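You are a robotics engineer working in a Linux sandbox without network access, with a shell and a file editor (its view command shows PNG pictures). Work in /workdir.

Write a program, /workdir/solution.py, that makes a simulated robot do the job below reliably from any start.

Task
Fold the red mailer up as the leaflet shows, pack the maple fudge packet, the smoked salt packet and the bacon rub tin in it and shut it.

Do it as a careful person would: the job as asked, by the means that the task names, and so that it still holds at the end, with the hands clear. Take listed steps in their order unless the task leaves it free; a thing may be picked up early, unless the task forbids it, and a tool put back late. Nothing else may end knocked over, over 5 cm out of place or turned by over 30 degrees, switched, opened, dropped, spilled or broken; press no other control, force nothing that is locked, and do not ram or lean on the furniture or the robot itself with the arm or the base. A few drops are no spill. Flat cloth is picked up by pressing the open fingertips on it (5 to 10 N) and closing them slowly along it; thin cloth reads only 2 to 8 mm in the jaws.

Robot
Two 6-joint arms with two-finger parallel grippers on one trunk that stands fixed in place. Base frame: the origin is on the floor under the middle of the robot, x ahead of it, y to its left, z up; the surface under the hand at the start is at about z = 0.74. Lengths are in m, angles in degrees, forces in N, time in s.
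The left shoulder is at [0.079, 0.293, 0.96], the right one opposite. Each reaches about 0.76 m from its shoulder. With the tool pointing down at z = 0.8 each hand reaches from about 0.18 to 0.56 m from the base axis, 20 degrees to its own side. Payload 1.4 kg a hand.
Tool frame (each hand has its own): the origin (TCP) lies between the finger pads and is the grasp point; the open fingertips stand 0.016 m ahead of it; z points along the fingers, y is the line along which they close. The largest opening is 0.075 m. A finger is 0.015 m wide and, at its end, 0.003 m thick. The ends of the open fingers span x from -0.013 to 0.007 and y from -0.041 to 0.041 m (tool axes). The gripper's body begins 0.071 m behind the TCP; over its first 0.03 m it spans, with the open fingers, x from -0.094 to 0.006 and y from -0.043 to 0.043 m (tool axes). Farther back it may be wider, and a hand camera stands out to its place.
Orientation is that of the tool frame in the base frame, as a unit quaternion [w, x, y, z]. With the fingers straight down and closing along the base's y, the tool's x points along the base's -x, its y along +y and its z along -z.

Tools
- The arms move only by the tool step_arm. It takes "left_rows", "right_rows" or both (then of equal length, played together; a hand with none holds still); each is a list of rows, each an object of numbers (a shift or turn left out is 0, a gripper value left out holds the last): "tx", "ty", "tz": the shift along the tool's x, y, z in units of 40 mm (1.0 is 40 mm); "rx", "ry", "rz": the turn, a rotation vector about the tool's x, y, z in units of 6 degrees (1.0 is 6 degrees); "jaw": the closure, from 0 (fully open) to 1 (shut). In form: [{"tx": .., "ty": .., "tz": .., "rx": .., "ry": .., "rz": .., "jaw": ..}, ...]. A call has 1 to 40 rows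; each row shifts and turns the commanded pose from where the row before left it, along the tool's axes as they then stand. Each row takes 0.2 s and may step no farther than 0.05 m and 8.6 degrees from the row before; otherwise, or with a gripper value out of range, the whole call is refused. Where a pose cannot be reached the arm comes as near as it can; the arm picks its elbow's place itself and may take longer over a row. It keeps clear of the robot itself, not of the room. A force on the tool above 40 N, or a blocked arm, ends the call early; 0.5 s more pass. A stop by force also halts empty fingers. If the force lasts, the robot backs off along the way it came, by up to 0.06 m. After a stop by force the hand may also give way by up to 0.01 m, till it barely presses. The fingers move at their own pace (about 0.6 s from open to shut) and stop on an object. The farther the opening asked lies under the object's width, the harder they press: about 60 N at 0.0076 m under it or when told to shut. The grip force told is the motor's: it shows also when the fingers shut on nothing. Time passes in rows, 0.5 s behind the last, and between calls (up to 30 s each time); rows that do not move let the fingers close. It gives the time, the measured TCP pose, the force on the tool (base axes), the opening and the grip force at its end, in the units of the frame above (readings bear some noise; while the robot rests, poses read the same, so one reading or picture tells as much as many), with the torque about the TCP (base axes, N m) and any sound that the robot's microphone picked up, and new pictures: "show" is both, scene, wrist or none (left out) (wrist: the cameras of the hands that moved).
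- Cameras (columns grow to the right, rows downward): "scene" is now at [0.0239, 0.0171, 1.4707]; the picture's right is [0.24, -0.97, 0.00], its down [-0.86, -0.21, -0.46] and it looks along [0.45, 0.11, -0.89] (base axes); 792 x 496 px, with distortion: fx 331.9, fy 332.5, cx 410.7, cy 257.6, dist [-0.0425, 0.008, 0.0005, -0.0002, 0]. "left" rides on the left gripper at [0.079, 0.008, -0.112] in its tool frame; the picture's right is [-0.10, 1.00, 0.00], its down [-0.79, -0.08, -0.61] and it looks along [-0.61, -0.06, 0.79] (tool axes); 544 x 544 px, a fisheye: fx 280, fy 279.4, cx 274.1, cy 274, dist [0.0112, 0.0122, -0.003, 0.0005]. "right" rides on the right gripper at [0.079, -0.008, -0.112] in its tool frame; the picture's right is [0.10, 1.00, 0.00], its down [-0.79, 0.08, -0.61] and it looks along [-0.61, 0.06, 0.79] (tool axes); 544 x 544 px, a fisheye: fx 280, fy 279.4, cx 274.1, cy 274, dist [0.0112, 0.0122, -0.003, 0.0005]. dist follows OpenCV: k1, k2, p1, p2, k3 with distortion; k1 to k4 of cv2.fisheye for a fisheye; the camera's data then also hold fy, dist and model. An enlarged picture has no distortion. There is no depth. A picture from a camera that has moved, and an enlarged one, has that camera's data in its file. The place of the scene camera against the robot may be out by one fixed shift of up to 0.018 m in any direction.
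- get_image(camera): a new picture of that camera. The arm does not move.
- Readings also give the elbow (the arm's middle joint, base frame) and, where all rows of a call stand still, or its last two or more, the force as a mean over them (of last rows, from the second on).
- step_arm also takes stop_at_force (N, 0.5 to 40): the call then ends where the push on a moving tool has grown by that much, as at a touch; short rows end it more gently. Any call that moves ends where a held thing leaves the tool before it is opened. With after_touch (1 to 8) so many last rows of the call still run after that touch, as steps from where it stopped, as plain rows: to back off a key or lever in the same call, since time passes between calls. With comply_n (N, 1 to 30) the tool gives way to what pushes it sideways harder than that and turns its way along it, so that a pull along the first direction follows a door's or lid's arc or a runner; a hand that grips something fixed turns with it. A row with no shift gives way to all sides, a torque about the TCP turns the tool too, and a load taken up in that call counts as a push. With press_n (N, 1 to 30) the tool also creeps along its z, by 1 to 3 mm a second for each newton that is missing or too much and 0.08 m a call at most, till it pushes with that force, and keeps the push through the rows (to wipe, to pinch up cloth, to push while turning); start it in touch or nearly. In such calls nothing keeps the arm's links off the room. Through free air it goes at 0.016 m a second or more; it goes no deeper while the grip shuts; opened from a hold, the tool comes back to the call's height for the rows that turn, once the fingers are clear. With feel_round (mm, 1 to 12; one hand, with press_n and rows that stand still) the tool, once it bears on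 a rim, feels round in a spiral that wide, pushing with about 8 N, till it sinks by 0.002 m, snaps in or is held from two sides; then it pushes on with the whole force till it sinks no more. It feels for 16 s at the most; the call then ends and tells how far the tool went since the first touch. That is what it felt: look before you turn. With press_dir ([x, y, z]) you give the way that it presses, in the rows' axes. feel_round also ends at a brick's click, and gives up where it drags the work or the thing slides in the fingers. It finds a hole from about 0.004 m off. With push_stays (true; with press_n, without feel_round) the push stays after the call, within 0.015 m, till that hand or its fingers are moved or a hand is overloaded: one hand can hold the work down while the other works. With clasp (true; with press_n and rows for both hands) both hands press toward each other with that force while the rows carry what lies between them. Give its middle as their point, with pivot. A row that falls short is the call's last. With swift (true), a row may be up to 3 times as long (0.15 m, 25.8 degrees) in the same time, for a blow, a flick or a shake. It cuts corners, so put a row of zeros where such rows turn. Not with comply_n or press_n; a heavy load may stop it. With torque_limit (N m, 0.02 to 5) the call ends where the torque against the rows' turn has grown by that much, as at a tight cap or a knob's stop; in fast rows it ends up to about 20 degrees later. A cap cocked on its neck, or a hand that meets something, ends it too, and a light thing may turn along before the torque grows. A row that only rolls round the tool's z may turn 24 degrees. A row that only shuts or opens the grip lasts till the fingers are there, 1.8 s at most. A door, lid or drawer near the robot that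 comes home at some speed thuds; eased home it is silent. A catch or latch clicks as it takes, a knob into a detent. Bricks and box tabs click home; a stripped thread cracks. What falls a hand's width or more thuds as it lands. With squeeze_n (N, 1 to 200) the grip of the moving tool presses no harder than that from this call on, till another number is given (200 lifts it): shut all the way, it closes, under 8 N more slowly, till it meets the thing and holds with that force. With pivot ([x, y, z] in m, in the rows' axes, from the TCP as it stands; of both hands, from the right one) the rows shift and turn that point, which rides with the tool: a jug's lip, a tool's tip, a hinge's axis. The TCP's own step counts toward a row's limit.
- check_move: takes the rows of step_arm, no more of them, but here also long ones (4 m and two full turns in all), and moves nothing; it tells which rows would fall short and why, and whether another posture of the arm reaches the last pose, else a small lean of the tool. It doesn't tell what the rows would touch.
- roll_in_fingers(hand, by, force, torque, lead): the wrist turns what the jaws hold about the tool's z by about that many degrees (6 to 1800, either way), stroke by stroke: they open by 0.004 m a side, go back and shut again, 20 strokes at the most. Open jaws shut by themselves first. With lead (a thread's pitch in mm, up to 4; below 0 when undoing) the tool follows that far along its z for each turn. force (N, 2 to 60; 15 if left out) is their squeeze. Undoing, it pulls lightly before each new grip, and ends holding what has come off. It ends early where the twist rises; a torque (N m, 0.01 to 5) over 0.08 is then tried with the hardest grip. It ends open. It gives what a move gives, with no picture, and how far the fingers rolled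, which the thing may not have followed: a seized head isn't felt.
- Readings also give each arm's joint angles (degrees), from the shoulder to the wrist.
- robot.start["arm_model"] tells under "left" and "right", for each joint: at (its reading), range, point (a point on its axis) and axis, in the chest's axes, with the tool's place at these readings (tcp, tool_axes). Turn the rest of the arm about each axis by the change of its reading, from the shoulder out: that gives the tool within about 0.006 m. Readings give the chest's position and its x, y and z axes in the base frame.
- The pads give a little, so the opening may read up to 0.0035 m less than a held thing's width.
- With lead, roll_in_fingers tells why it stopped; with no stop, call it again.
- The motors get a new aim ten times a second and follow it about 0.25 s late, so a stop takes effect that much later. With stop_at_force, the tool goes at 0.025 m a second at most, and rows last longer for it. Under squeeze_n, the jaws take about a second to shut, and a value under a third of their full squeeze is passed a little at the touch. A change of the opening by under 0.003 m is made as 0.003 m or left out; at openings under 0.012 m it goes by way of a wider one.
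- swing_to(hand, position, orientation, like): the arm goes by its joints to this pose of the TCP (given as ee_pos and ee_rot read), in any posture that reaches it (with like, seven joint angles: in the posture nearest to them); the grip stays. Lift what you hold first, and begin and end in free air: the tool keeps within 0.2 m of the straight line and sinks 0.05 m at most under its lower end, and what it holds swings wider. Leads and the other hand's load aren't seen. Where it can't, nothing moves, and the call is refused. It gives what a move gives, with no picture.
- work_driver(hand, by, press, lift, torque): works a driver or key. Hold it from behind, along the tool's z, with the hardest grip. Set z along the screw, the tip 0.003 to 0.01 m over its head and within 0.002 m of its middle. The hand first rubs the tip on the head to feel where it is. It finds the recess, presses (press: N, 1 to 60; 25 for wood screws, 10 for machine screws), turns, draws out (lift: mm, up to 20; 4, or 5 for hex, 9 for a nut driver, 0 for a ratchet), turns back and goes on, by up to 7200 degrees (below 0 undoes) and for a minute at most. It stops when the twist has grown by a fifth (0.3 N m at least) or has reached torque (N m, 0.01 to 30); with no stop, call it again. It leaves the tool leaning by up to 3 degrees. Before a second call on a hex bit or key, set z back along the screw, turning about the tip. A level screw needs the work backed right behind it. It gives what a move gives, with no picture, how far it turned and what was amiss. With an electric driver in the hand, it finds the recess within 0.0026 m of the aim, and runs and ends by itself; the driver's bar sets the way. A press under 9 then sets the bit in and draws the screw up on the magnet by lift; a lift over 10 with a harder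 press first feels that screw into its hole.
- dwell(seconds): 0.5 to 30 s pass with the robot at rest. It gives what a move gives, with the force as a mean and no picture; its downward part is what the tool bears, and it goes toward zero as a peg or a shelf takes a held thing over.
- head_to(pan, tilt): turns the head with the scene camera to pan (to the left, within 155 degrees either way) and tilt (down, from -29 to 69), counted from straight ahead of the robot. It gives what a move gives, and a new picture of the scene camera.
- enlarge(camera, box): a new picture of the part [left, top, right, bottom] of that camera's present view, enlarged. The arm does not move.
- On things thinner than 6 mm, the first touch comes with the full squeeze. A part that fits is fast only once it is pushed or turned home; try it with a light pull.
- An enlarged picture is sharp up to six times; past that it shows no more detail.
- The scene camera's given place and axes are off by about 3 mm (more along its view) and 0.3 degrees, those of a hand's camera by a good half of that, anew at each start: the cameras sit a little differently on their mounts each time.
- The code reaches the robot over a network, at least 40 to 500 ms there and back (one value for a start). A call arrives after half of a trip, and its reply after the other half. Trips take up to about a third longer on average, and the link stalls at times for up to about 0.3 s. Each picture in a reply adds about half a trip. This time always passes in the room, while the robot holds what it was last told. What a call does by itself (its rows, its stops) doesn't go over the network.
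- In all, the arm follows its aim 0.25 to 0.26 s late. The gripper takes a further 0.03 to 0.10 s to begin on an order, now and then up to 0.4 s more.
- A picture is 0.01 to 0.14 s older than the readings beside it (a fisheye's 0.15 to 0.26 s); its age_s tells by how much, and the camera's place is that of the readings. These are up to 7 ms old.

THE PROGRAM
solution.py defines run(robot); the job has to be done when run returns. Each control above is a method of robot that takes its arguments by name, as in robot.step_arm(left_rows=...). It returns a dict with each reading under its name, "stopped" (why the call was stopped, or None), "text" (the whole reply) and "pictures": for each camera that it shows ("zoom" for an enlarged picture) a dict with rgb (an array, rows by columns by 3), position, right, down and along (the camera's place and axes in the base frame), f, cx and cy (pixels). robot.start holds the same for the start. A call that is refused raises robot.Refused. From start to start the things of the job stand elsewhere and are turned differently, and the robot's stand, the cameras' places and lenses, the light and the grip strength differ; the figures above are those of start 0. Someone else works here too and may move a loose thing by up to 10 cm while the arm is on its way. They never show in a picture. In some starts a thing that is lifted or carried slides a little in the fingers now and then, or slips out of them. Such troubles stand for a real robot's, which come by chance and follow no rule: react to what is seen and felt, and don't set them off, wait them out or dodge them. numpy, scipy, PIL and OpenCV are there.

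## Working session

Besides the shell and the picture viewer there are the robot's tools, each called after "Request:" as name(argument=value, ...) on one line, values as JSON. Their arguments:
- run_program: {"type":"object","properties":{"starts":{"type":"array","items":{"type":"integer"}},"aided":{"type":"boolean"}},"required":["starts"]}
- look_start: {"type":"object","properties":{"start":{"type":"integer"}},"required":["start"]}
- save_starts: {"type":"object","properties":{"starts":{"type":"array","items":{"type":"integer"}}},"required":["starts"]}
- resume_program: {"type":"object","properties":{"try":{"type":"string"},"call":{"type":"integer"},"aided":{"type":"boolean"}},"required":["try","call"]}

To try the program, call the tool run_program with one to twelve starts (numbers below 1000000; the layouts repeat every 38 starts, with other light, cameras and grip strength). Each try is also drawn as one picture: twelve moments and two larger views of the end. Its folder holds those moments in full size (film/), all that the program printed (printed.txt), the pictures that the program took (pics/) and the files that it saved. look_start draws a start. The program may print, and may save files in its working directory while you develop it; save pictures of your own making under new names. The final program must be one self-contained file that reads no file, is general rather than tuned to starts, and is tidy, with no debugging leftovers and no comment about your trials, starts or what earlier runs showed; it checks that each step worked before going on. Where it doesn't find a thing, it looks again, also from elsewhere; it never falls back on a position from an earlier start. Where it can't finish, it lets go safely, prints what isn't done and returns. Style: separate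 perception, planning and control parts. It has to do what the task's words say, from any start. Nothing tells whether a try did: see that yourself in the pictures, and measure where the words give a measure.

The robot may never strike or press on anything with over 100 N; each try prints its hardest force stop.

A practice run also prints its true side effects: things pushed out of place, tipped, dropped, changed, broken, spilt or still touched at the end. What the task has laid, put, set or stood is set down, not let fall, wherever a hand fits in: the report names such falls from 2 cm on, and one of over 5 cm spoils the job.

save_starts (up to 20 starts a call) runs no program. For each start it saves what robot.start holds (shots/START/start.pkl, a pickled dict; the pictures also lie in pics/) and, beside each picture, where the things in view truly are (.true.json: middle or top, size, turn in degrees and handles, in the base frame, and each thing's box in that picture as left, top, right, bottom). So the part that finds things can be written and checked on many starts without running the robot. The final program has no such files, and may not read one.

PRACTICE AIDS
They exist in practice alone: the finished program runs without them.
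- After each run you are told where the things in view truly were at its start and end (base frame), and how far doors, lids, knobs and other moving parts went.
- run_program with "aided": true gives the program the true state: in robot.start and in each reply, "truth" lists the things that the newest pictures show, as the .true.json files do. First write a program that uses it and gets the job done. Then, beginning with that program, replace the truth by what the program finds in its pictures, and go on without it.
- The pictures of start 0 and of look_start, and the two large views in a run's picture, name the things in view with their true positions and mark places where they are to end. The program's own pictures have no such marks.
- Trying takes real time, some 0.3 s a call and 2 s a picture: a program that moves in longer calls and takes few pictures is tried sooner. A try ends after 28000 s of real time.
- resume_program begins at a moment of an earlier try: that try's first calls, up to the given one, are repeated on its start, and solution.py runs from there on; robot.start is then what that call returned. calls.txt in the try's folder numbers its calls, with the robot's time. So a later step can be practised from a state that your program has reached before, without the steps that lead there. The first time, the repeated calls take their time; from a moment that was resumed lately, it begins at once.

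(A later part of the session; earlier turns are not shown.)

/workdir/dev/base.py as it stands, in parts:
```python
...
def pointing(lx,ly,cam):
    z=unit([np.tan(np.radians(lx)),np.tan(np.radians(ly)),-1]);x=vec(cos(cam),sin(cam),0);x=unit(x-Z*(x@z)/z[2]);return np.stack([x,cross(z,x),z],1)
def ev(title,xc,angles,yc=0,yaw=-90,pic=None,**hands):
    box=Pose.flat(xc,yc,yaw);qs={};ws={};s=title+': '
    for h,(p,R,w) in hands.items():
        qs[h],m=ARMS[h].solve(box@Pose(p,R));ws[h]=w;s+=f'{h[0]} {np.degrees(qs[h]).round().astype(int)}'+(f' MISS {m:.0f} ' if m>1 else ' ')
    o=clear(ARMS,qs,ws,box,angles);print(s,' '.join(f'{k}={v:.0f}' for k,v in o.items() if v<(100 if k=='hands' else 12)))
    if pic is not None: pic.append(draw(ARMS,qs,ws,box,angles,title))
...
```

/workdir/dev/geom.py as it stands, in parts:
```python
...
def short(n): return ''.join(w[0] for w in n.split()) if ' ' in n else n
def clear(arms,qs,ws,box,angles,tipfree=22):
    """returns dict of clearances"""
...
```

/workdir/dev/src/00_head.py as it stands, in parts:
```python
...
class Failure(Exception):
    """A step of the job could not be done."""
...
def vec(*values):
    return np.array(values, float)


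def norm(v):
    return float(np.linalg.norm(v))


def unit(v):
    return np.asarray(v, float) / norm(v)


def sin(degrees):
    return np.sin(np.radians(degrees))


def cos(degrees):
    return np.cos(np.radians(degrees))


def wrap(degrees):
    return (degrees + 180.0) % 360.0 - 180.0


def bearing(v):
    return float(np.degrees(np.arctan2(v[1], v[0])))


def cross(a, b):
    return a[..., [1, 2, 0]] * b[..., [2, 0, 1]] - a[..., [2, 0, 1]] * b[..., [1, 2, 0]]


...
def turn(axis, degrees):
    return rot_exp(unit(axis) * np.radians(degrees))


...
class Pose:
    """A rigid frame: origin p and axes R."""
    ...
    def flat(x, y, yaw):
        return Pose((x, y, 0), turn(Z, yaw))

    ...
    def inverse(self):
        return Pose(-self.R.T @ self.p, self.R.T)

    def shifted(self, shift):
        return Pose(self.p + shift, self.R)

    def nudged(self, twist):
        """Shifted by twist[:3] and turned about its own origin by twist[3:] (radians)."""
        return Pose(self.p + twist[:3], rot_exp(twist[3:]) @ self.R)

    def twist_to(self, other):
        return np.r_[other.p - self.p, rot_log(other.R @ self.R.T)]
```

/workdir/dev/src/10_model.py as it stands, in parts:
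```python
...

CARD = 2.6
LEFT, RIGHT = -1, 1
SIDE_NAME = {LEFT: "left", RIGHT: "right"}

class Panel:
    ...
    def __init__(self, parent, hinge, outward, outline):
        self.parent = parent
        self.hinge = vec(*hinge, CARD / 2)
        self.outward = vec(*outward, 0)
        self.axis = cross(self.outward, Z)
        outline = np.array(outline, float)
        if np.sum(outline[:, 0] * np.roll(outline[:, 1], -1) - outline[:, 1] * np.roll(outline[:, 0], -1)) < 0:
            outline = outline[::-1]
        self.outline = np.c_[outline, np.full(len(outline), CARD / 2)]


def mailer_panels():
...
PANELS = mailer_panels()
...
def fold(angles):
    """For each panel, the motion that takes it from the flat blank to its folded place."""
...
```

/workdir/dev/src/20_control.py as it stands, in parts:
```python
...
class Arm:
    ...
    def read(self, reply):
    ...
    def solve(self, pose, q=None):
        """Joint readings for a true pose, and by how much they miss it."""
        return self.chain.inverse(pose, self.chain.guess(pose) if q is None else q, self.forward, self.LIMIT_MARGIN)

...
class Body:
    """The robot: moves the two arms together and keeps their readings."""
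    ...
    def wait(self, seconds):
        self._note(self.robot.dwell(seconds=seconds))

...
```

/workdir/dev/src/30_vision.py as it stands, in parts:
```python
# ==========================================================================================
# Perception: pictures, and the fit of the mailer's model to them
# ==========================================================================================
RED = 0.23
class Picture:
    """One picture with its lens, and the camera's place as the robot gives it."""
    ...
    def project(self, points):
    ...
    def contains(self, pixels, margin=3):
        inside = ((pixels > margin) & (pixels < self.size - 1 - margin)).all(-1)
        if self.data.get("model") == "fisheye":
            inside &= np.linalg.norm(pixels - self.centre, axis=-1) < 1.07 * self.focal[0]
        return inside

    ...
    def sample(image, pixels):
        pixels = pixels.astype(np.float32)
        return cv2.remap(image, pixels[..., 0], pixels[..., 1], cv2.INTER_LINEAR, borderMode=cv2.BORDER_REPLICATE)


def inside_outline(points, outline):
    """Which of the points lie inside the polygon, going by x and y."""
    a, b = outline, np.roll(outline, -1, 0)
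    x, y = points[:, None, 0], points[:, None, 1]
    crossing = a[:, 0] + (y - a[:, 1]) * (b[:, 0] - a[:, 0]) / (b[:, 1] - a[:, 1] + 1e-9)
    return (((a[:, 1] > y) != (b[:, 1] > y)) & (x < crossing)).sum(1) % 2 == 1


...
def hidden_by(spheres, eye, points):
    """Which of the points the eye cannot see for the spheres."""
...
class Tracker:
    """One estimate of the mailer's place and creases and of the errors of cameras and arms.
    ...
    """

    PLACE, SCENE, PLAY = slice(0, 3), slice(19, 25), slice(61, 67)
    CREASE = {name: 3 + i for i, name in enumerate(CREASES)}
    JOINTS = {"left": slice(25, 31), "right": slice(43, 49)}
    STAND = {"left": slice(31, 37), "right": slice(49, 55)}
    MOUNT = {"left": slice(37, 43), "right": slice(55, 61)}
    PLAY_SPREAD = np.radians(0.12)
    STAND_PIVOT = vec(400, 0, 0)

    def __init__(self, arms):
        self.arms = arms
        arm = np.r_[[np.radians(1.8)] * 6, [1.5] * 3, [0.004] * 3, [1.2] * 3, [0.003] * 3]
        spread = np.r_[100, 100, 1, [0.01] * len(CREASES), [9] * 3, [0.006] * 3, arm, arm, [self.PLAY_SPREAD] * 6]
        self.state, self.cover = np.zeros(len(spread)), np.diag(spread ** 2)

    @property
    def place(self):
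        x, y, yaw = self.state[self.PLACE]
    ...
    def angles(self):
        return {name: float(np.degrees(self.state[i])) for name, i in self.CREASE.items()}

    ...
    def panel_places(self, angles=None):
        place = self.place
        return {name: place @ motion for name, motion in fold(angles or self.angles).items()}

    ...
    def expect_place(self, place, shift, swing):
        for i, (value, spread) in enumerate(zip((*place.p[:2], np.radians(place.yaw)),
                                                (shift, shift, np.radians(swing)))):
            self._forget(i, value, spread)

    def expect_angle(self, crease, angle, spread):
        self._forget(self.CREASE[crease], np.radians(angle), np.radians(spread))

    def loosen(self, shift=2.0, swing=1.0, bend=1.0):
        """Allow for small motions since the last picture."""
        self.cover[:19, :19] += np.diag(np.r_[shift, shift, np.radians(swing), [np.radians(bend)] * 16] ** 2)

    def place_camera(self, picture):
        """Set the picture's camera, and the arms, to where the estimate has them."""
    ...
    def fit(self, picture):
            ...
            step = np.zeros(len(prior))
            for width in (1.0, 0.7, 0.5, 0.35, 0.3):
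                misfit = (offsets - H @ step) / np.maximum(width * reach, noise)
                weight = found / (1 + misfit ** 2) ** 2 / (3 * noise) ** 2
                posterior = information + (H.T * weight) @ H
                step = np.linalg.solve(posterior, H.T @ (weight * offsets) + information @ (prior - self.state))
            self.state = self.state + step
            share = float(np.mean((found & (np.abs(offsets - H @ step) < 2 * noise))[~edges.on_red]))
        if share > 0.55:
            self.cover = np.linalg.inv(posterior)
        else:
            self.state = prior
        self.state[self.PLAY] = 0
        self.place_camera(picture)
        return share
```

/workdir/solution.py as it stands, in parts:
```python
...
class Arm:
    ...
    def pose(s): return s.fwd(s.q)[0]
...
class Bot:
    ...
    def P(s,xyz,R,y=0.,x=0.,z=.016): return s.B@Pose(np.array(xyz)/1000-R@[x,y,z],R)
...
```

```bash
cd /workdir; cat > dev/opt.py <<'E'
exec(open('/workdir/dev/base.py').read())
import itertools
def score(p,R,w,angles,pushed,holder,xcs=(330,400),hand='right'):
    worst=(99,'')
    for xc in xcs:
        box=Pose.flat(xc,0,-90);q,m=ARMS[hand].solve(box@Pose(p,R))
        if m>1: return (-20-m,'miss')
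        qs={hand:q};ws={hand:w};oth='left' if hand=='right' else 'right'
        if holder: qs[oth]=ARMS[oth].solve(box@Pose(*holder[:2]))[0];ws[oth]=holder[2]
        o=clear(ARMS,qs,ws,box,angles,tipfree=12)
        for k,v in o.items():
            if k=='hands': v=(v-12)*.7
            elif k[0]!=hand[0]: continue
            elif k[2:] in pushed: v=v*4+14
            elif k[2:]=='lim': v=v*1.5
            worst=min(worst,(v,k))
        worst=min(worst,((np.degrees(q[2])-20)*.7,'straight'),((np.degrees(q[4])-15),'sing'))
    return worst
def search(title,keys,LX,LY,CAM,top=5,w=0,**kw):
    """keys: list of (p,angles,pushed,holder); one stance for all keys"""
    res=[]
    for s in itertools.product(LX,LY,CAM):
        R=pointing(*s);worst=(99,'')
        for i,(p,A,pu,h) in enumerate(keys):
            v,k=score(p(R) if callable(p) else p,R,w,A,pu,h,**kw);worst=min(worst,(v,f'{i}{k}'))
            if len(res)>=top and worst[0]<res[top-1][0]: break
        res.append((worst[0],s,worst[1]));res.sort(key=lambda t:-t[0])
    print(title,' | '.join(f'{s} {v:.0f} {k}' for v,s,k in res[:top]),flush=True)
def on(name,A,x,y,back=6): return fold(A)[name](vec(x,y,1.3-back))
E
cat > dev/e2.py <<'E'
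exec(open('/workdir/dev/opt.py').read())
B={'front wall':87,'back wall':87}
H=((-50,-57,45),pointing(35,0,180),3)
def ear(n,a,y,A=B,r=42,h=H):
    A={**A,n:a};return (on(n,A,95+r,y),A,[short(n)],h)
n='right front ear'
search('fe all',[ear(n,a,-90) for a in (160,120,80,40,0)],(0,-15,-30),(-15,0,15),(-150,-120,-90,-60,0,50))
search('fe end',[ear(n,a,-90) for a in (160,120)],(0,-15,-30),(-15,0,15),(-150,-120,-90,-60,0,50))
n='right back ear';A={**B,'right front ear':95}
search('be 0-45',[ear(n,a,90,A) for a in (45,20,0)],(-25,-40,-55),(-10,10,25),(-120,-90,-45,0,40))
search('be 45-90',[ear(n,a,90,A) for a in (90,70,45)],(-10,-25,-40,-55),(-10,10,25),(-120,-90,-45,0,40))
search('be 90-160',[ear(n,a,90,A) for a in (160,125,90)],(0,-15,-30,-45),(10,25,35),(-120,-90,-45,0,30,60))
search('be all',[ear(n,a,90,A) for a in (160,0,125,90,45)],(-30,-45,-55),(10,25,35),(-45,-20,0,20,40,60))
E
cat > dev/e3.py <<'E'
exec(open('/workdir/dev/opt.py').read())
B={'front wall':87,'back wall':87}
for s in ('left','right'): B.update({f'{s} {n}':90 for n in ('front ear','back ear','outer wall','wall top','inner wall')})
H=((-95,0,45),pointing(0,20,-90),9)
def wing(a,A,r=45,y=178,h=H,n='right lid wing'):
    A={**A,n:a};return (on(n,A,87.3+r,y),A,[short(n)],h)
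A={**B,'tuck flap':60}
search('w 0-45',[wing(a,A) for a in (45,20,0)],(-15,-30,-45,-60),(-10,10,25),(-120,-90,-45,0,40))
search('w 45-100',[wing(a,A) for a in (100,70,45)],(-15,-30,-45,-60),(-10,10,25),(-120,-90,-45,0,40))
search('w 100-155',[wing(a,A) for a in (155,125,100)],(0,-15,-30,-45,-60),(10,25,40),(-90,-45,0,30,60))
search('w all',[wing(a,A) for a in (155,0,125,90,45)],(-30,-45,-60),(10,25,40),(-45,-20,0,20,40,60))
H2=((-105,57+4,138),pointing(40,-3,180),3)
def tuck(a):
    A={**B,'tuck flap':a};return (on('tuck flap',A,-55,275),A,['tf'],H2)
search('tuck',[tuck(a) for a in (110,0,55)],(-15,-30,-45),(-15,0,15,30),(-120,-90,-60,-30,0))
for xc in (330,400): ev('h2',xc,B,left=H2);ev('h',xc,B,left=H)
def shut(f,t,r):
    A={**B,'tuck flap':t,'lid':f,'left lid wing':90,'right lid wing':90};return (on('tuck flap',A,25,229.3+r),A,['tf'],H3)
H3=((-95,0,45),pointing(0,10,-90),9)
H3=None
search('shut',[shut(66,115,25),shut(50,118,25),shut(20,110,25),shut(0,60,30)],(0,-15,-30,-45),(15,25,35,45),(-90,-45,0,30,60))
E
export OMP_NUM_THREADS=1; (time python dev/e2.py > /tmp/e2.txt) 2>&1 | grep real & python dev/e3.py; wait; cat /tmp/e2.txt
```

```text
w 0-45 (-60, -10, -120) 15 0sing | (-60, -10, -45) 15 0sing | (-60, -10, -90) 13 2r:rlw | (-45, -10, 0) 13 1r:rlw | (-45, -10, -45) 13 2r:rlw
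w 45-100 (-45, 10, -120) 29 2r:rlw | (-45, -10, -120) 28 0r:lid | (-45, 10, -90) 22 0r:lid | (-60, 25, -45) 21 2sing | (-45, 25, -90) 20 2r:rlw
w 100-155 (-60, 25, 60) 19 0r:lid | (-45, 40, 30) 15 0r:tf | (-60, 40, 60) 13 2r:lim | (-15, 40, 30) 12 0r:tf | (-30, 40, 30) 11 0r:tf
w all (-30, 40, 20) 9 1r:rlw | (-45, 40, 40) 9 1r:rlw | (-45, 40, 20) 9 1r:rlw | (-60, 40, 40) 9 1r:rlw | (-30, 40, 40) 9 1r:rlw
tuck (-45, 0, -90) 12 1r:tf | (-30, 15, -90) 10 1r:tf | (-30, 15, -120) 10 1r:tf | (-30, 30, -90) 10 1r:tf | (-45, 0, -60) 10 1r:tf
h2: l [ 18  19 106  43  51 -68]  l:lid=12 l:llw=-1
h: l [ 39  20 124  20 103  38]  l:lid=5 l:tf=10 l:lfe=11 l:low=-0 l:lwt=-0 l:liw=-0 l:llw=5
h2: l [ 15  34  84  53  51 -72]  l:lid=12 l:llw=-1
h: l [ 33  30 109  24 101  31]  l:lid=5 l:tf=10 l:lfe=11 l:low=-0 l:lwt=-0 l:liw=-0 l:llw=5
shut (0, 45, 0) 16 0r:lid | (-45, 45, 30) 14 0r:lid | (-15, 45, 0) 14 0r:lid | (0, 35, 0) 13 0r:lid | (-30, 45, 0) 12 0r:lid
real	1m33.633s
fe all (-30, 0, 0) 9 4r:rfe | (-30, 0, -150) 9 0r:fw | (-15, 0, -150) 6 0hands | (0, 15, -90) 6 0r:fw | (-30, 15, -90) 6 0r:fw
fe end (-30, 0, 0) 9 0r:fw | (-30, 0, -150) 9 0r:fw | (-15, 0, -150) 6 0hands | (0, 15, -90) 6 0r:fw | (-30, 15, -90) 6 0r:fw
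be 0-45 (-55, -10, -90) 11 2r:rbe | (-55, 10, -90) 11 2r:rbe | (-55, 10, 0) 11 2r:rlw | (-55, 25, 40) 10 1r:rbe | (-55, 10, 40) 10 2r:rbe
be 45-90 (-55, 25, -120) 22 0r:rfe | (-55, 25, 0) 17 2r:table | (-55, 10, 40) 16 2r:rbe | (-40, 25, -120) 14 2r:rbe | (-55, 25, 40) 13 0r:rfe
be 90-160 (-30, 25, 0) 10 1r:rfe | (-45, 25, 30) 10 1r:rfe | (-45, 25, 0) 8 0r:rlw | (-45, 35, 0) 6 1r:rfe | (-30, 35, 0) 5 1r:rfe
be all (-55, 35, 0) 9 2r:rfe | (-45, 25, 20) 8 1r:rlw | (-45, 25, 40) 8 2r:rfe | (-55, 35, 20) 8 2r:rfe | (-55, 25, 40) 6 0r:rlw
```

```bash
cd /workdir/dev; python - <<'E'
import re
s=open('src/00_head.py').read()
s=s.replace('''def wrap(degrees):''','''def tan(degrees):
    return np.tan(np.radians(degrees))


def wrap(degrees):''')
open('src/00_head.py','w').write(s)
s=open('src/10_model.py').read()
s=s.replace('''        self.outline = np.c_[outline, np.full(len(outline), CARD / 2)]
''','''        self.outline = np.c_[outline, np.full(len(outline), CARD / 2)]
        self.torque = CREASE_TORQUE * np.ptp(self.outline @ self.axis)
''').replace('''CARD = 2.6
''','''CARD = 2.6
CREASE_TORQUE = 1.8  # N mm for each mm of a crease that is being bent
''')
open('src/10_model.py','w').write(s)
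E
cat > src/35_sight.py <<'E'
class TopView:
    """A grid on the table's plane; its rows run along x and its columns along y."""

    CELL = 4.0
    ORIGIN = vec(-100, -800)
    SHAPE = (290, 400)

    @classmethod
    def points(cls, height=0.0):
        rows, columns = np.indices(cls.SHAPE)
        return np.dstack([cls.ORIGIN[0] + cls.CELL * rows, cls.ORIGIN[1] + cls.CELL * columns,
                          np.full(cls.SHAPE, height)])

    @classmethod
    def mask(cls, polygons):
        mask = np.zeros(cls.SHAPE, np.uint8)
        for polygon in polygons:
            corners = (polygon[:, :2] - cls.ORIGIN) / cls.CELL
            cv2.fillPoly(mask, [np.round(corners[:, ::-1] * 16).astype(np.int32)], 1, shift=4)
        return mask

    @classmethod
    def seen(cls, picture, spheres, height=0.0):
        """Which cells the picture shows, clear of the arms."""
        points = cls.points(height)
        hidden = hidden_by(spheres, picture.pose.p, points[::2, ::2].reshape(-1, 3))
        hidden = hidden.reshape(cls.SHAPE[0] // 2, -1).repeat(2, 0).repeat(2, 1)
        return picture.contains(picture.project(points)) & ~hidden


def disc(radius):
    return cv2.getStructuringElement(cv2.MORPH_ELLIPSE, (2 * radius + 1, 2 * radius + 1))


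def match_mailer(picture, spheres, angles, around, swings):
    """Where the mailer's outline, turned by one of the swings, best fits the red in a picture."""
    eye = picture.pose.p
    red = picture.sample(picture.redness, picture.project(TopView.points())) > RED
    evidence = (np.where(red, 1, -1) * TopView.seen(picture, spheres)).astype(np.float32)
    outlines = [motion(PANELS[name].outline) for name, motion in fold(angles).items()]
    best = (-1.0, around)
    for swing in swings:
        place = Pose.flat(*around.p[:2], around.yaw + swing)
        corners = [place(outline) for outline in outlines]
        inside = TopView.mask([eye + (c - eye) * (eye[2] / (eye[2] - c[:, 2:])) for c in corners])
        inside = cv2.morphologyEx(inside, cv2.MORPH_CLOSE, disc(1))
        fringe = cv2.dilate(inside, disc(5))
        left, top, width, height = cv2.boundingRect(fringe)
        template = (2.0 * inside - fringe)[top:top + height, left:left + width].astype(np.float32)
        scores = cv2.matchTemplate(evidence, template, cv2.TM_CCORR) / fringe.sum()
        _, score, _, (column, row) = cv2.minMaxLoc(scores)
        if score > best[0]:
            best = (score, place.shifted(TopView.CELL * vec(row - top, column - left, 0)))
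    return best


class Sight:
    """Takes the pictures and keeps the estimate of the mailer up to date."""

    def __init__(self, robot, arms):
        self.robot, self.tracker = robot, Tracker(arms)
        self.overview = None

    def picture(self, camera):
        picture = Picture(camera, self.robot.get_image(camera=camera)["pictures"][camera])
        self.tracker.place_camera(picture)
        if camera == "scene":
            self.overview = picture
        return picture

    def close_up(self, points, margin=10):
        """An enlarged picture of the scene around these points."""
        self.tracker.place_camera(self.overview)
        pixels, size = self.overview.project(points), self.overview.size
        low, high = pixels.min(0) - margin, pixels.max(0) + margin
        half = size / 2 * np.clip(((high - low) / size).max(), 1 / 6, 1)
        middle = np.clip((low + high) / 2, half, size - half)
        box = [int(v) for v in (*(middle - half), *(middle + half))]
        picture = Picture("scene", self.robot.enlarge(camera="scene", box=box)["pictures"]["zoom"])
        self.tracker.place_camera(picture)
        return picture

    def mailer_picture(self):
        places = self.tracker.panel_places()
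        return self.close_up(np.vstack([place(PANELS[name].outline) for name, place in places.items()]))

    def find_mailer(self):
        """Search the whole table for the mailer as it is folded now."""
        picture, tracker = self.picture("scene"), self.tracker
        spheres, place = tracker.spheres(), Pose.flat(400, 0, 0)
        for swings in (np.arange(0, 360, 6), np.arange(-6, 7, 2), np.arange(-2, 3)):
            score, place = match_mailer(picture, spheres, tracker.angles, place, swings)
        if score < 0.3:
            return False
        tracker.expect_place(place, 10, 3)
        return tracker.fit(picture) > Tracker.ENOUGH and tracker.fit(self.mailer_picture()) > Tracker.ENOUGH

    def look(self, camera, shift=2.0, swing=1.0):
        """Refine the estimate with one picture; search anew if the mailer is not where it was."""
        self.tracker.loosen(shift, swing)
        picture = self.mailer_picture() if camera == "scene" else self.picture(camera)
        if self.tracker.fit(picture) > Tracker.ENOUGH:
            return True
        return self.find_mailer() and (camera == "scene" or self.tracker.fit(picture) > Tracker.ENOUGH)


E
python - <<'E'
s=open('/workdir/dev/src/30_vision.py').read()
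s=s.replace("    STAND_PIVOT = vec(400, 0, 0)\n","    STAND_PIVOT = vec(400, 0, 0)\n    ENOUGH = 0.55\n").replace("if share > 0.55:","if share > self.ENOUGH:")
open('/workdir/dev/src/30_vision.py','w').write(s)
E
cat > src/40_paths.py <<'E'
# ==========================================================================================
# Planning: paths of the hands in the mailer's frame
# ==========================================================================================

def stance(side, inward, forward, camera):
    """Axes of a hand that comes from one side and points down, leaning inward and toward the lid.

    The bearing of its camera is counted from straight outward toward the lid.
    """
    z = unit(vec(-side * tan(inward), tan(forward), -1))
    x = vec(side * cos(camera), sin(camera), 0)
    x = unit(x - Z * (x @ z) / z[2])
    return np.stack([x, cross(z, x), z], 1)


def finger_edges():
    """Points on the long edges of one finger, whose inner face lies at y = 0."""
    back = np.arange(0, 61, 2.0)
    slant, thickness = np.interp(back, [0, 27, 60], [-5.5, -28, -56]), np.interp(back, [0, 27, 60], [3, 7, 19])
    return np.vstack([np.c_[x + 0 * back, y + 0 * back, -back] for x in (6.5, slant) for y in (0, thickness)])


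FINGER = finger_edges()
SHUT_FINGERS = np.vstack([FINGER, FINGER * [1, -1, 1]])


def one_finger(R, toward, width):
    """The edges of that finger of an open hand which lies toward a direction, and its end."""
    flip = vec(1, np.sign(R[:, 1] @ toward), 1)
    return (FINGER + width / 2 * Y) * flip, width / 2 * Y * flip


def standing_on(point, R):
    """The pose in which the lowest corner of the fingers' ends touches the height of a point."""
    return Pose(point - Z * (SHUT_FINGERS @ R[2]).min(), R)


def push(name, angles, spot, R, sense=1, finger=(SHUT_FINGERS, np.zeros(3)), crease=None):
    """The way in which a fingertip bears on a spot of a panel and bends a crease.

    With sense 1 the finger is on the panel's outer face and folds it up, with -1 on its inner face.
    """
    motions, (edges, end) = fold(angles), finger
    motion, crease = motions[name], crease or name
    spot = vec(*spot, CARD / 2)
    local = (edges - end) @ R.T @ motion.R + spot
    depth = (sense * (local[inside_outline(local, PANELS[name].outline), 2] - CARD / 2)).max() + CARD / 2
    normal = sense * motion.R[:, 2]
    lever = (spot - PANELS[crease].hinge) @ PANELS[crease].outward
    return Way(Pose(motion(spot) - depth * normal - R @ end, R), normal * PANELS[crease].torque / lever)


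def steps(first, last, size):
    """Values from first to last, at most `size` apart."""
    return np.linspace(first, last, int(abs(last - first) / size + 0.999) + 1)


def between(keys, at):
    """Interpolates in a table that maps numbers to tuples."""
    return [float(np.interp(at, list(keys), column)) for column in zip(*keys.values())]


def slack(way, shift=(0, 0, 0), width=None):
    """The same way without its force, and shifted."""
    return Way(way.pose.shifted(np.asarray(shift, float)), width=way.width if width is None else width)


E
cat > src/50_job.py <<'E'
class Hands:
    """Moves the hands in the mailer's frame, and holds the mailer with one of them."""

    def __init__(self, robot):
        self.body = Body(robot)
        self.sight = Sight(robot, self.body.arms)
        self.tracker = self.sight.tracker

    def arm(self, side):
        return self.body.arms[SIDE_NAME[side]]

    def _in_world(self, paths):
        place = self.tracker.place
        return {SIDE_NAME[side]: [Way(place @ way.pose, place.R @ way.force, way.width) for way in ways]
                for side, ways in paths.items()}

    def move(self, side, ways, **pace):
        self.body.move(self._in_world({side: ways}), **pace)

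    def travel(self, paths):
        self.body.travel(self._in_world(paths))

    def goal(self, side):
        """Where a hand was sent last."""
        return Way(self.tracker.place.inverse() @ self.arm(side).goal)

    def look(self, side, shift=2.0, swing=1.0):
        self.sight.look(SIDE_NAME[side], shift, swing)

    @staticmethod
    def ready(side):
        return Way(Pose((side * 230, -40, 170), stance(side, 20, 0, -45)))

    def come_to(self, side, way):
        """Take a hand to a way in free air, and there correct its place by its own camera."""
        self.travel({side: [way]})
        self.look(side)

    def withdraw(self, side, *shifts, width=None):
        """Ease off, leave along these shifts and go to the side."""
        here = self.goal(side)
        ways = [slack(here, width=width)] + [slack(here, shift) for shift in np.cumsum(shifts, 0)]
        self.move(side, ways, step=16, rest=0)
        self.travel({side: [self.ready(side)]})

    def press(self, side, spot, R, width, force):
        """Hold the flat card down with the fingertips."""
        touch = Way(standing_on(vec(*spot, CARD), R), width=width)
        self.travel({side: [slack(touch, 110 * Z)]})
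        self.move(side, [slack(touch, 35 * Z)], step=20, rest=2)
        self.look(side)
        self.move(side, [slack(touch, 8 * Z), touch, Way(touch.pose, -force * Z)], step=8)

    def pinch_front_wall(self, side):
        """Take the front wall between the fingers."""
        lean = self.tracker.angles["front wall"] - 90
        R = turn(-X, lean) @ stance(side, 35, 0, 0)
        grip = Way(Pose(fold(self.tracker.angles)["front wall"](vec(side * 40, -97, CARD / 2)), R), width=44)
        self.come_to(side, slack(grip, 75 * Z + side * 20 * X))
        self.move(side, [slack(grip, 35 * Z), grip], rest=2)
        self.move(side, [slack(grip, width=0)], rest=4)
        return self.arm(side).width

    def bear_down(self, side, force):
        self.move(side, [Way(self.goal(side).pose, -force * Z)])

    def let_go(self, side):
        """Open the fingers on a wall and withdraw."""
        self.move(side, [self.goal(side)], rest=0)
        self.move(side, [slack(self.goal(side), width=40)], rest=1)
        self.withdraw(side, 45 * Z, 40 * Z + side * 40 * X)


class Job:
    def __init__(self, robot):
        self.robot, self.hands = robot, Hands(robot)
        self.body, self.sight, self.tracker = self.hands.body, self.hands.sight, self.hands.tracker

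    def angle(self, crease):
        return self.tracker.angles[crease]

    def survey(self):
        self.robot.head_to(pan=0, tilt=62)
        self.body.travel({SIDE_NAME[side]: [Way(Pose((290, -side * 400, 210), turn(Z, -90) @ stance(side, 10, 0, -60)))]
                          for side in (LEFT, RIGHT)})
        if not self.sight.find_mailer():
            raise Failure("the mailer was not found")

    def drag(self, goal):
        """Slide the flat blank to a place, with the open fingers pressed on its bottom."""
        hands, tracker = self.hands, self.tracker
        place = tracker.place
        side = RIGHT if place.p[1] + goal.p[1] < 0 else LEFT
        swing = wrap(goal.yaw - place.yaw)
        shoulder = hands.arm(side).chain.points[0]
        camera = bearing(shoulder - (place.p + goal.p) / 2) - swing / 2 - place.yaw
        R = turn(Z, camera) @ stance(RIGHT, 10, 0, 0)
        hands.press(side, (0, 0), R, OPEN, 10)
        first, held = tracker.place, hands.goal(side).pose
        twist = first.twist_to(goal)
        drag = 4 * twist[:3] / max(norm(twist[:3]), 15)
        self.body.move({SIDE_NAME[side]: [Way(first.nudged(twist * share) @ held, drag - 10 * Z)
                                          for share in steps(0, 1, 0.1)]}, step=10, swing=3, rest=2)
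        tracker.expect_place(goal, 10, 4)
        hands.withdraw(side, 40 * Z, 60 * Z)
        self.sight.look("scene")

    def lift_front_wall(self):
        """Raise the flat front wall by its edge, with the friction of a finger's inner face."""
        hands, panel, width = self.hands, PANELS["front wall"], 40.0
        R = stance(RIGHT, 5, 9, 0)
        end = R @ one_finger(R, -Y, width)[1]

        def at_edge(angle, gap, preload, lift):
            motion = fold({"front wall": angle})["front wall"]
            edge = motion(vec(32, -119 - gap, 0)) + Z * np.interp(angle, [0, 30, 90], [1, -2, -10])
            return Way(Pose(edge - end, R), motion.R @ vec(0, preload, lift), width)

        first = self.angle("front wall")
        hands.come_to(RIGHT, slack(at_edge(first, 10, 0, 0), 40 * Z))
        hands.move(RIGHT, [slack(at_edge(first, 7, 0, 0), 8 * Z), at_edge(first, 6, 0, 0), at_edge(first, 5, 0, -4),
                           at_edge(first, 0, 5, -3), at_edge(first, 0, 12, -3), at_edge(first, 0, 12, -1)], step=5)
        lift = panel.torque / 62.5
        ways = [at_edge(angle, 0, min(12, lift / tan(angle)), lift * min(1, (angle - first) / 10))
                for angle in np.r_[steps(first + 2, 30, 2), steps(35, 95, 6)]]
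        hands.move(RIGHT, ways, step=8)

    def sweep(self, side, name, spot, stances, last, hold, crease=None, sense=1, lead=12, come=(0, 0, 50)):
        """Bend a crease to an angle with the shut fingers, and hold it there for some seconds."""
        crease = crease or name

        def way(angle):
            R = stance(side, *between(stances, angle))
            return push(name, {**self.tracker.angles, crease: angle}, spot, R, sense, crease=crease)

        first = self.angle(crease)
        begin = slack(way(first), -lead * unit(way(first).force), width=0)
        self.hands.come_to(side, slack(begin, come))
        self.hands.move(side, [begin] + [way(angle) for angle in steps(first, last, 7)], step=9, rest=2)
        self.note("pushed")
        self.body.wait(hold)
        self.note("held")
        return way

    def bend_front_wall(self, last):
        way = self.sweep(RIGHT, "front wall", (42, -108), {45: (20, 20, 0), 100: (25, 10, 0), 150: (30, 0, 0)},
                         last, 8, come=(0, -10, 50))
        self.hands.move(RIGHT, [slack(way(angle)) for angle in steps(last, 70, 15)], step=16, rest=0)
        self.hands.withdraw(RIGHT, 50 * Z)


E
cat > devtail.py <<'E'
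# ---------------------------------------------------------------- development harness
import os, sys, pickle, time, re, traceback
np.set_printoptions(precision=1, suppress=True, linewidth=200)
def variant(): return int(re.search(r'start(\d+)', os.path.basename(os.getcwd())).group(1)) // 38
def abbr(n): return ''.join(w[0] for w in n.split())
class Proxy:
    def __init__(s, robot):
        s._r, s.start, s.Refused, s.calls, s.truth, s.clock = robot, robot.start, robot.Refused, 0, {}, 0
        s._see(robot.start)
    def _see(s, r):
        s.clock = r.get('clock', s.clock)
        for t in r.get('truth', []): s.truth[t['name'].replace('red mailer ', '')] = t
    def __getattr__(s, n):
        f = getattr(s._r, n)
        def g(**kw):
            s.calls += 1; r = f(**kw); s._see(r)
            for l in r['text'].split('\n'):
                if re.search('sound|heard|leant|click|thud', l): print('   TEXT', s.calls, l[:200])
            if r.get('stopped'): print('   STOPPED', s.calls, r['stopped'])
            if n in ('get_image', 'enlarge') and JOB:
                J = JOB[0]
                pickle.dump(dict(camera=kw['camera'], data=list(r['pictures'].values())[0], state=state_of(J), truth=dict(s.truth)), open(f'p{s.calls:03d}.pkl', 'wb'))
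            return r
        return g
JOB = []
def state_of(J):
    o = dict(state=J.tracker.state.copy(), cover=J.tracker.cover.copy(), arms={}, calls=J.robot.calls, extra=getattr(J, 'memory', {}))
    for h, a in J.body.arms.items():
        o['arms'][h] = {k: ((v.p, v.R) if isinstance(v, Pose) else v) for k, v in vars(a).items() if k != 'chain'}
    return o
def set_state(J, o):
    J.tracker.state, J.tracker.cover, J.robot.calls, J.memory = o['state'], o['cover'], o['calls'], o['extra']
    for h, a in J.body.arms.items():
        for k, v in o['arms'][h].items(): setattr(a, k, Pose(*v) if isinstance(v, tuple) else v)
def true_angles(J): return {n: t['now'] for n, t in J.robot.truth.items() if n in PANELS and 'now' in t}
def note(J, tag):
    m = J.robot.truth.get('red mailer', {}); P = J.tracker.place; s = ''
    for h, a in J.body.arms.items():
        e = P.R.T @ (a.pose.p - a.goal.p)
        if norm(e) > 2.5: s += f' {h[0]}err{e.round()}'
    print(f'[{J.robot.calls} {J.robot.clock:.0f}s] {tag}:', ' '.join(f'{abbr(n)}={v:.0f}' for n, v in true_angles(J).items() if abs(v) > .9),
          '| true', [round(1000 * v) for v in m.get('centre', [])], m.get('yaw'), m.get('tilt'), 'est', P.p[:2].round(), round(P.yaw, 1), s)
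Job.note = note
def cheat(J):
    for n, v in true_angles(J).items():
        if abs(v - J.angle(n)) > 1.5: J.tracker.expect_angle(n, v, 1.0)
_fit = Tracker.fit
def fit(s, p):
    t = time.process_time(); r = _fit(s, p)
    if r < .7: print('   fit', JOB[0].robot.calls, p.camera, round(r, 2))
    return r
Tracker.fit = fit
_solve = Arm.solve
def solve(s, pose, q=None):
    q, m = _solve(s, pose, q)
    if m > 3: print('   MISS', s.name, round(m), pose.p.round(), np.degrees(q).round())
    return q, m
Arm.solve = solve
def checkpoint(J, name):
    pickle.dump(dict(state_of(J), start={k: v for k, v in J.first.items() if k != 'pictures'}, overview=J.sight.overview.data, truth=J.robot.truth), open(f'c_{name}.pkl', 'wb'))
    print('=== checkpoint', name, 'call', J.robot.calls)
def run(robot):
    sys.stdout = open('log.txt', 'w', buffering=1)
    robot = Proxy(robot); stages = list(STAGES)
    if RESUME:
        o = pickle.load(open(f'/workdir/runs/{RESUME[0]}/c_{RESUME[1]}.pkl', 'rb')); robot.start = o['start']; robot.truth = o['truth']
    J = Job(robot); J.first = robot.start; JOB.append(J)
    if RESUME:
        set_state(J, o); J.sight.overview = Picture('scene', o['overview'])
        stages = stages[[f.__name__ for f in stages].index(RESUME[1]) + 1:]
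    try:
        for f in stages:
            f(J); checkpoint(J, f.__name__)
            if f.__name__ == STOP: break
    except Exception: traceback.print_exc(file=sys.stdout)
    note(J, 'end')
E
cat > stages.py <<'E'
def seen(J, tag):
    cheat(J); J.sight.look('scene', 4, 2); J.note(tag)
def s_place(J):
    J.survey(); J.note('found'); goal = Pose.flat(370, 0, -90)
    for _ in range(3):
        t = J.tracker.place.twist_to(goal)
        if norm(t[:3]) < 12 and abs(t[5]) < .06: break
        J.drag(goal); J.note('dragged')
    J.hands.travel({s: [J.hands.ready(s)] for s in (LEFT, RIGHT)}); J.hands.look(LEFT); J.hands.look(RIGHT)
def s_lift(J):
    J.hands.press(LEFT, (-5, 12), stance(LEFT, 40, -15, -70), 0, 25); J.note('holding')
    for _ in range(3):
        J.lift_front_wall(); J.note('lifted')
        J.hands.withdraw(RIGHT, 30 * Z - 10 * Y, 30 * Z - 10 * Y); seen(J, 'rest')
        if J.angle('front wall') > 30: break
def s_front(J):
    J.bend_front_wall(143); seen(J, 'front')
    J.hands.withdraw(LEFT, 40 * Z, 60 * Z); seen(J, 'front')
STAGES = [s_place, s_lift, s_front]
E
cat > build.sh <<'E'
#!/bin/bash
# build.sh [RUN STAGE|- ] [STOP] : development build
cd /workdir/dev
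{ cat src/*.py; cat devtail.py ${STAGEFILE:-stages.py}
if [ -n "$1" ] && [ "$1" != - ]; then echo "RESUME=('$1','$2')"; grep "checkpoint $2 " ../runs/$1/log.txt >&2; else echo RESUME=None; fi; echo "STOP='$3'"; } > ../solution.py
python -m py_compile ../solution.py
E
chmod +x build.sh; ./build.sh
```

```text
(no output)
```

Request:
run_program(starts=[1,22,34], aided=true)

```text
start 1: the program ran to its end; ended at 131 s after 66 calls; force stops 0; side effects: none; picture: runs/016_start1/film.png
truly, at the start (base frame, m): red mailer middle [0.36, 0.038, 0.741], turned -75.0 degrees; maple fudge packet middle [0.561, 0.239, 0.749], turned -19.0 degrees; red mailer inside top [0.364, 0.039, 0.743], turned -75.0 degrees; smoked salt packet middle [0.3, 0.344, 0.749], turned -52.0 degrees; bacon rub tin middle [0.504, -0.29, 0.749], turned -123.0 degrees; red mailer right front ear middle [0.307, -0.1, 0.741], turned to -0.0 degrees (shut 90.0, open 0.0); red mailer left inner wall middle [0.309, 0.23, 0.741], turned to 0.0 degrees (shut 90.0, open 0.0); red mailer left wall top middle [0.318, 0.197, 0.741], turned to 0.0 degrees (shut 90.0, open 0.0); red mailer left outer wall middle [0.327, 0.164, 0.741], turned to -0.0 degrees (shut 90.0, open 0.0); red mailer right outer wall middle [0.394, -0.088, 0.741], turned to -0.0 degrees (shut 90.0, open 0.0); red mailer right wall top middle [0.403, -0.121, 0.741], turned to 0.0 degrees (shut 90.0, open 0.0); red mailer left back ear middle [0.413, 0.176, 0.741], turned to 0.0 degrees (shut 90.0, open 0.0); red mailer right inner wall middle [0.411, -0.155, 0.741], turned to 0.0 degrees (shut 90.0, open 0.0); red mailer front wall middle [0.276, 0.015, 0.741], turned to 0.0 degrees (shut 90.0,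 open 0.0); red mailer left front ear middle [0.246, 0.132, 0.741], turned to -0.0 degrees (shut 90.0, open 0.0); red mailer right back ear middle [0.475, -0.056, 0.741], turned to 0.0 degrees (shut 90.0, open 0.0)
truly, at the end (base frame, m): red mailer middle [0.359, 0.024, 0.741], turned -74.0 degrees; maple fudge packet middle [0.561, 0.239, 0.749], turned -19.0 degrees; red mailer inside top [0.363, 0.025, 0.743], turned -74.0 degrees; smoked salt packet middle [0.3, 0.344, 0.749], turned -52.0 degrees; bacon rub tin middle [0.504, -0.29, 0.749], turned -123.0 degrees; red mailer right inner wall middle [0.412, -0.168, 0.742], turned to -0.0 degrees (shut 90.0, open 0.0); red mailer left inner wall middle [0.305, 0.215, 0.742], turned to -0.0 degrees (shut 90.0, open 0.0); red mailer right wall top middle [0.403, -0.135, 0.742], turned to -0.0 degrees (shut 90.0, open 0.0); red mailer right front ear middle [0.318, -0.112, 0.765], turned to 0.0 degrees (shut 90.0, open 0.0); red mailer left front ear middle [0.253, 0.119, 0.765], turned to 0.0 degrees (shut 90.0, open 0.0); red mailer left wall top middle [0.314, 0.182, 0.742], turned to -0.0 degrees (shut 90.0, open 0.0); red mailer right outer wall middle [0.394, -0.102, 0.742], turned to 0.1 degrees (shut 90.0, open 0.0); red mailer left outer wall middle [0.324, 0.149, 0.742], turned to 0.0 degrees (shut 90.0, open 0.0); red mailer right back ear middle [0.475, -0.069, 0.742], turned to 0.0 degrees (shut 90.0, open 0.0); red mailer left back ear middle [0.41, 0.163, 0.742], turned to 0.0 degrees (shut 90.0, open 0.0); red mailer front wall middle [0.285, 0.003, 0.765], turned to 49.8 degrees (shut 90.0, open 0.0)
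truly, parts that move: red mailer right front ear turns from 90 (shut) to 0 (open) degrees: -0 at the start, -0 to -0 on the way, 0 at the end; red mailer left inner wall turns from 90 (shut) to 0 (open) degrees: 0 at the start, 0 to 0 on the way, -0 at the end; red mailer left wall top turns from 90 (shut) to 0 (open) degrees: 0 at the start, 0 to 0 on the way, -0 at the end; red mailer left outer wall turns from 90 (shut) to 0 (open) degrees: -0 at the start, -0 to -0 on the way, 0 at the end; red mailer right outer wall turns from 90 (shut) to 0 (open) degrees: -0 at the start, -0 to 0.2 on the way, 0.1 at the end; red mailer right wall top turns from 90 (shut) to 0 (open) degrees: 0 at the start, 0 to 0 on the way, -0 at the end; red mailer left back ear turns from 90 (shut) to 0 (open) degrees: 0 at the start, 0 to 0 on the way, 0 at the end; red mailer right inner wall turns from 90 (shut) to 0 (open) degrees: 0 at the start, 0 to 0 on the way, -0 at the end

start 22: the program ran to its end; ended at 128 s after 59 calls; force stops 1, the hardest at 47 N; side effects: gift box is still touched; gift box right front ear is still touched; picture: runs/016_start22/film.png
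truly, at the start (base frame, m): red mailer middle [0.437, 0.035, 0.741], turned -103.0 degrees; maple fudge packet middle [0.291, 0.266, 0.749], turned 17.0 degrees; red mailer inside top [0.441, 0.034, 0.743], turned -103.0 degrees; smoked salt packet middle [0.39, 0.316, 0.749], turned -140.0 degrees; bacon rub tin middle [0.286, -0.276, 0.749], turned 146.0 degrees; red mailer right front ear middle [0.325, -0.061, 0.741], turned to -0.0 degrees (shut 90.0, open 0.0); red mailer left front ear middle [0.38, 0.172, 0.741], turned to -0.0 degrees (shut 90.0, open 0.0); red mailer right outer wall middle [0.407, -0.091, 0.741], turned to -0.0 degrees (shut 90.0, open 0.0); red mailer right wall top middle [0.399, -0.125, 0.741], turned to 0.0 degrees (shut 90.0, open 0.0); red mailer right inner wall middle [0.391, -0.159, 0.741], turned to 0.0 degrees (shut 90.0, open 0.0); red mailer front wall middle [0.352, 0.055, 0.741], turned to 0.0 degrees (shut 90.0, open 0.0); red mailer left wall top middle [0.475, 0.195, 0.741], turned to 0.0 degrees (shut 90.0, open 0.0); red mailer left outer wall middle [0.467, 0.162, 0.741], turned to -0.0 degrees (shut 90.0, open 0.0); red mailer left inner wall middle [0.483, 0.229, 0.741], turned to 0.0 degrees (shut 90.0, open 0.0); red mailer right back ear middle [0.493, -0.102, 0.741], turned to 0.0 degrees (shut 90.0, open 0.0); red mailer back wall middle [0.523, 0.015, 0.741], turned to -0.0 degrees (shut 90.0, open 0.0)
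truly, at the end (base frame, m): red mailer middle [0.402, 0.012, 0.741], turned -101.0 degrees; maple fudge packet middle [0.291, 0.266, 0.749], turned 17.0 degrees; red mailer inside top [0.406, 0.012, 0.743], turned -101.0 degrees; smoked salt packet middle [0.39, 0.316, 0.749], turned -140.0 degrees; bacon rub tin middle [0.286, -0.276, 0.749], turned 146.0 degrees; red mailer right front ear middle [0.294, -0.089, 0.742], turned to -0.0 degrees (shut 90.0, open 0.0); red mailer back wall middle [0.489, -0.005, 0.742], turned to 0.0 degrees (shut 90.0, open 0.0); red mailer right outer wall middle [0.377, -0.115, 0.742], turned to 0.1 degrees (shut 90.0, open 0.0); red mailer right wall top middle [0.37, -0.149, 0.742], turned to -0.0 degrees (shut 90.0, open 0.0); red mailer front wall middle [0.316, 0.029, 0.742], turned to 0.0 degrees (shut 90.0, open 0.0); red mailer right inner wall middle [0.364, -0.183, 0.742], turned to -0.0 degrees (shut 90.0, open 0.0); red mailer left outer wall middle [0.428, 0.14, 0.742], turned to 0.0 degrees (shut 90.0, open 0.0); red mailer left back ear middle [0.511, 0.113, 0.742], turned to 0.1 degrees (shut 90.0, open 0.0); red mailer left front ear middle [0.341, 0.147, 0.742], turned to 0.0 degrees (shut 90.0, open 0.0); red mailer left wall top middle [0.434, 0.174, 0.742], turned to 0.0 degrees (shut 90.0, open 0.0); red mailer right back ear middle [0.464, -0.122, 0.742], turned to 0.0 degrees (shut 90.0, open 0.0)
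truly, parts that move: red mailer right front ear turns from 90 (shut) to 0 (open) degrees: -0 at the start, -0.3 to -0 on the way, -0 at the end; red mailer left front ear turns from 90 (shut) to 0 (open) degrees: -0 at the start, -0 to -0 on the way, 0 at the end; red mailer right outer wall turns from 90 (shut) to 0 (open) degrees: -0 at the start, -0 to 0.1 on the way, 0.1 at the end; red mailer right wall top turns from 90 (shut) to 0 (open) degrees: 0 at the start, 0 to 0 on the way, -0 at the end; red mailer right inner wall turns from 90 (shut) to 0 (open) degrees: 0 at the start, 0 to 0 on the way, -0 at the end; red mailer front wall turns from 90 (shut) to 0 (open) degrees: 0 at the start, 0 to 0.2 on the way, 0 at the end; red mailer left wall top turns from 90 (shut) to 0 (open) degrees: 0 at the start, 0 to 0 on the way, 0 at the end; red mailer left outer wall turns from 90 (shut) to 0 (open) degrees: -0 at the start, -0 to -0 on the way, 0 at the end

start 34: the program ran to its end; ended at 123 s after 59 calls; force stops 1, the hardest at 53 N; side effects: gift box is still touched; gift box right front ear is still touched; picture: runs/016_start34/film.png
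truly, at the start (base frame, m): red mailer middle [0.429, -0.013, 0.741], turned -76.0 degrees; maple fudge packet middle [0.623, 0.214, 0.749], turned -144.0 degrees; red mailer inside top [0.433, -0.012, 0.743], turned -76.0 degrees; smoked salt packet middle [0.537, 0.332, 0.749], turned 117.0 degrees; bacon rub tin middle [0.362, -0.271, 0.749], turned -15.0 degrees; red mailer left front ear middle [0.315, 0.082, 0.741], turned to -0.0 degrees (shut 90.0, open 0.0); red mailer left inner wall middle [0.379, 0.18, 0.741], turned to 0.0 degrees (shut 90.0, open 0.0); red mailer left wall top middle [0.388, 0.147, 0.741], turned to 0.0 degrees (shut 90.0, open 0.0); red mailer left outer wall middle [0.396, 0.113, 0.741], turned to -0.0 degrees (shut 90.0, open 0.0); red mailer front wall middle [0.344, -0.035, 0.741], turned to 0.0 degrees (shut 90.0, open 0.0); red mailer right front ear middle [0.375, -0.151, 0.741], turned to -0.0 degrees (shut 90.0, open 0.0); red mailer left back ear middle [0.483, 0.125, 0.741], turned to 0.0 degrees (shut 90.0, open 0.0); red mailer right outer wall middle [0.461, -0.139, 0.741], turned to -0.0 degrees (shut 90.0, open 0.0); red mailer right wall top middle [0.47, -0.172, 0.741], turned to 0.0 degrees (shut 90.0, open 0.0); red mailer back wall middle [0.514, 0.009, 0.741], turned to -0.0 degrees (shut 90.0, open 0.0); red mailer left lid wing middle [0.57, 0.138, 0.741], turned to 0.0 degrees (shut 90.0, open 0.0)
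truly, at the end (base frame, m): red mailer middle [0.397, -0.006, 0.741], turned -77.0 degrees; maple fudge packet middle [0.623, 0.214, 0.749], turned -144.0 degrees; red mailer inside top [0.401, -0.005, 0.743], turned -77.0 degrees; bacon rub tin middle [0.362, -0.271, 0.749], turned -15.0 degrees; red mailer right front ear middle [0.339, -0.142, 0.744], turned to -0.4 degrees (shut 90.0, open 0.0); red mailer right outer wall middle [0.426, -0.132, 0.742], turned to 0.4 degrees (shut 90.0, open 0.0); red mailer back wall middle [0.483, 0.014, 0.742], turned to 0.0 degrees (shut 90.0, open 0.0); red mailer front wall middle [0.311, -0.025, 0.744], turned to 5.0 degrees (shut 90.0, open 0.0); red mailer right wall top middle [0.434, -0.166, 0.742], turned to -0.1 degrees (shut 90.0, open 0.0); red mailer left outer wall middle [0.368, 0.121, 0.742], turned to 0.7 degrees (shut 90.0, open 0.0); red mailer right inner wall middle [0.442, -0.2, 0.742], turned to -0.1 degrees (shut 90.0, open 0.0); red mailer left back ear middle [0.454, 0.131, 0.742], turned to 0.0 degrees (shut 90.0, open 0.0); red mailer left front ear middle [0.286, 0.092, 0.744], turned to 0.0 degrees (shut 90.0, open 0.0); red mailer left wall top middle [0.36, 0.155, 0.742], turned to -0.0 degrees (shut 90.0, open 0.0); red mailer right back ear middle [0.508, -0.103, 0.742], turned to 0.2 degrees (shut 90.0, open 0.0); red mailer lid middle [0.567, 0.034, 0.742], turned to -0.0 degrees (shut 90.0, open 0.0)
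truly, parts that move: red mailer left front ear turns from 90 (shut) to 0 (open) degrees: -0 at the start, -0 to -0 on the way, 0 at the end; red mailer left inner wall turns from 90 (shut) to 0 (open) degrees: 0 at the start, 0 to 0 on the way, 0 at the end; red mailer left wall top turns from 90 (shut) to 0 (open) degrees: 0 at the start, 0 to 0 on the way, -0 at the end; red mailer left outer wall turns from 90 (shut) to 0 (open) degrees: -0 at the start, -0 to 0.8 on the way, 0.7 at the end; red mailer front wall turns from 90 (shut) to 0 (open) degrees: 0 at the start, 0 to 5.1 on the way, 5 at the end; red mailer right front ear turns from 90 (shut) to 0 (open) degrees: -0 at the start, -0.4 to -0 on the way, -0.4 at the end; red mailer left back ear turns from 90 (shut) to 0 (open) degrees: 0 at the start, 0 to 0 on the way, 0 at the end; red mailer right outer wall turns from 90 (shut) to 0 (open) degrees: -0 at the start, -0 to 0.4 on the way, 0.4 at the end
```

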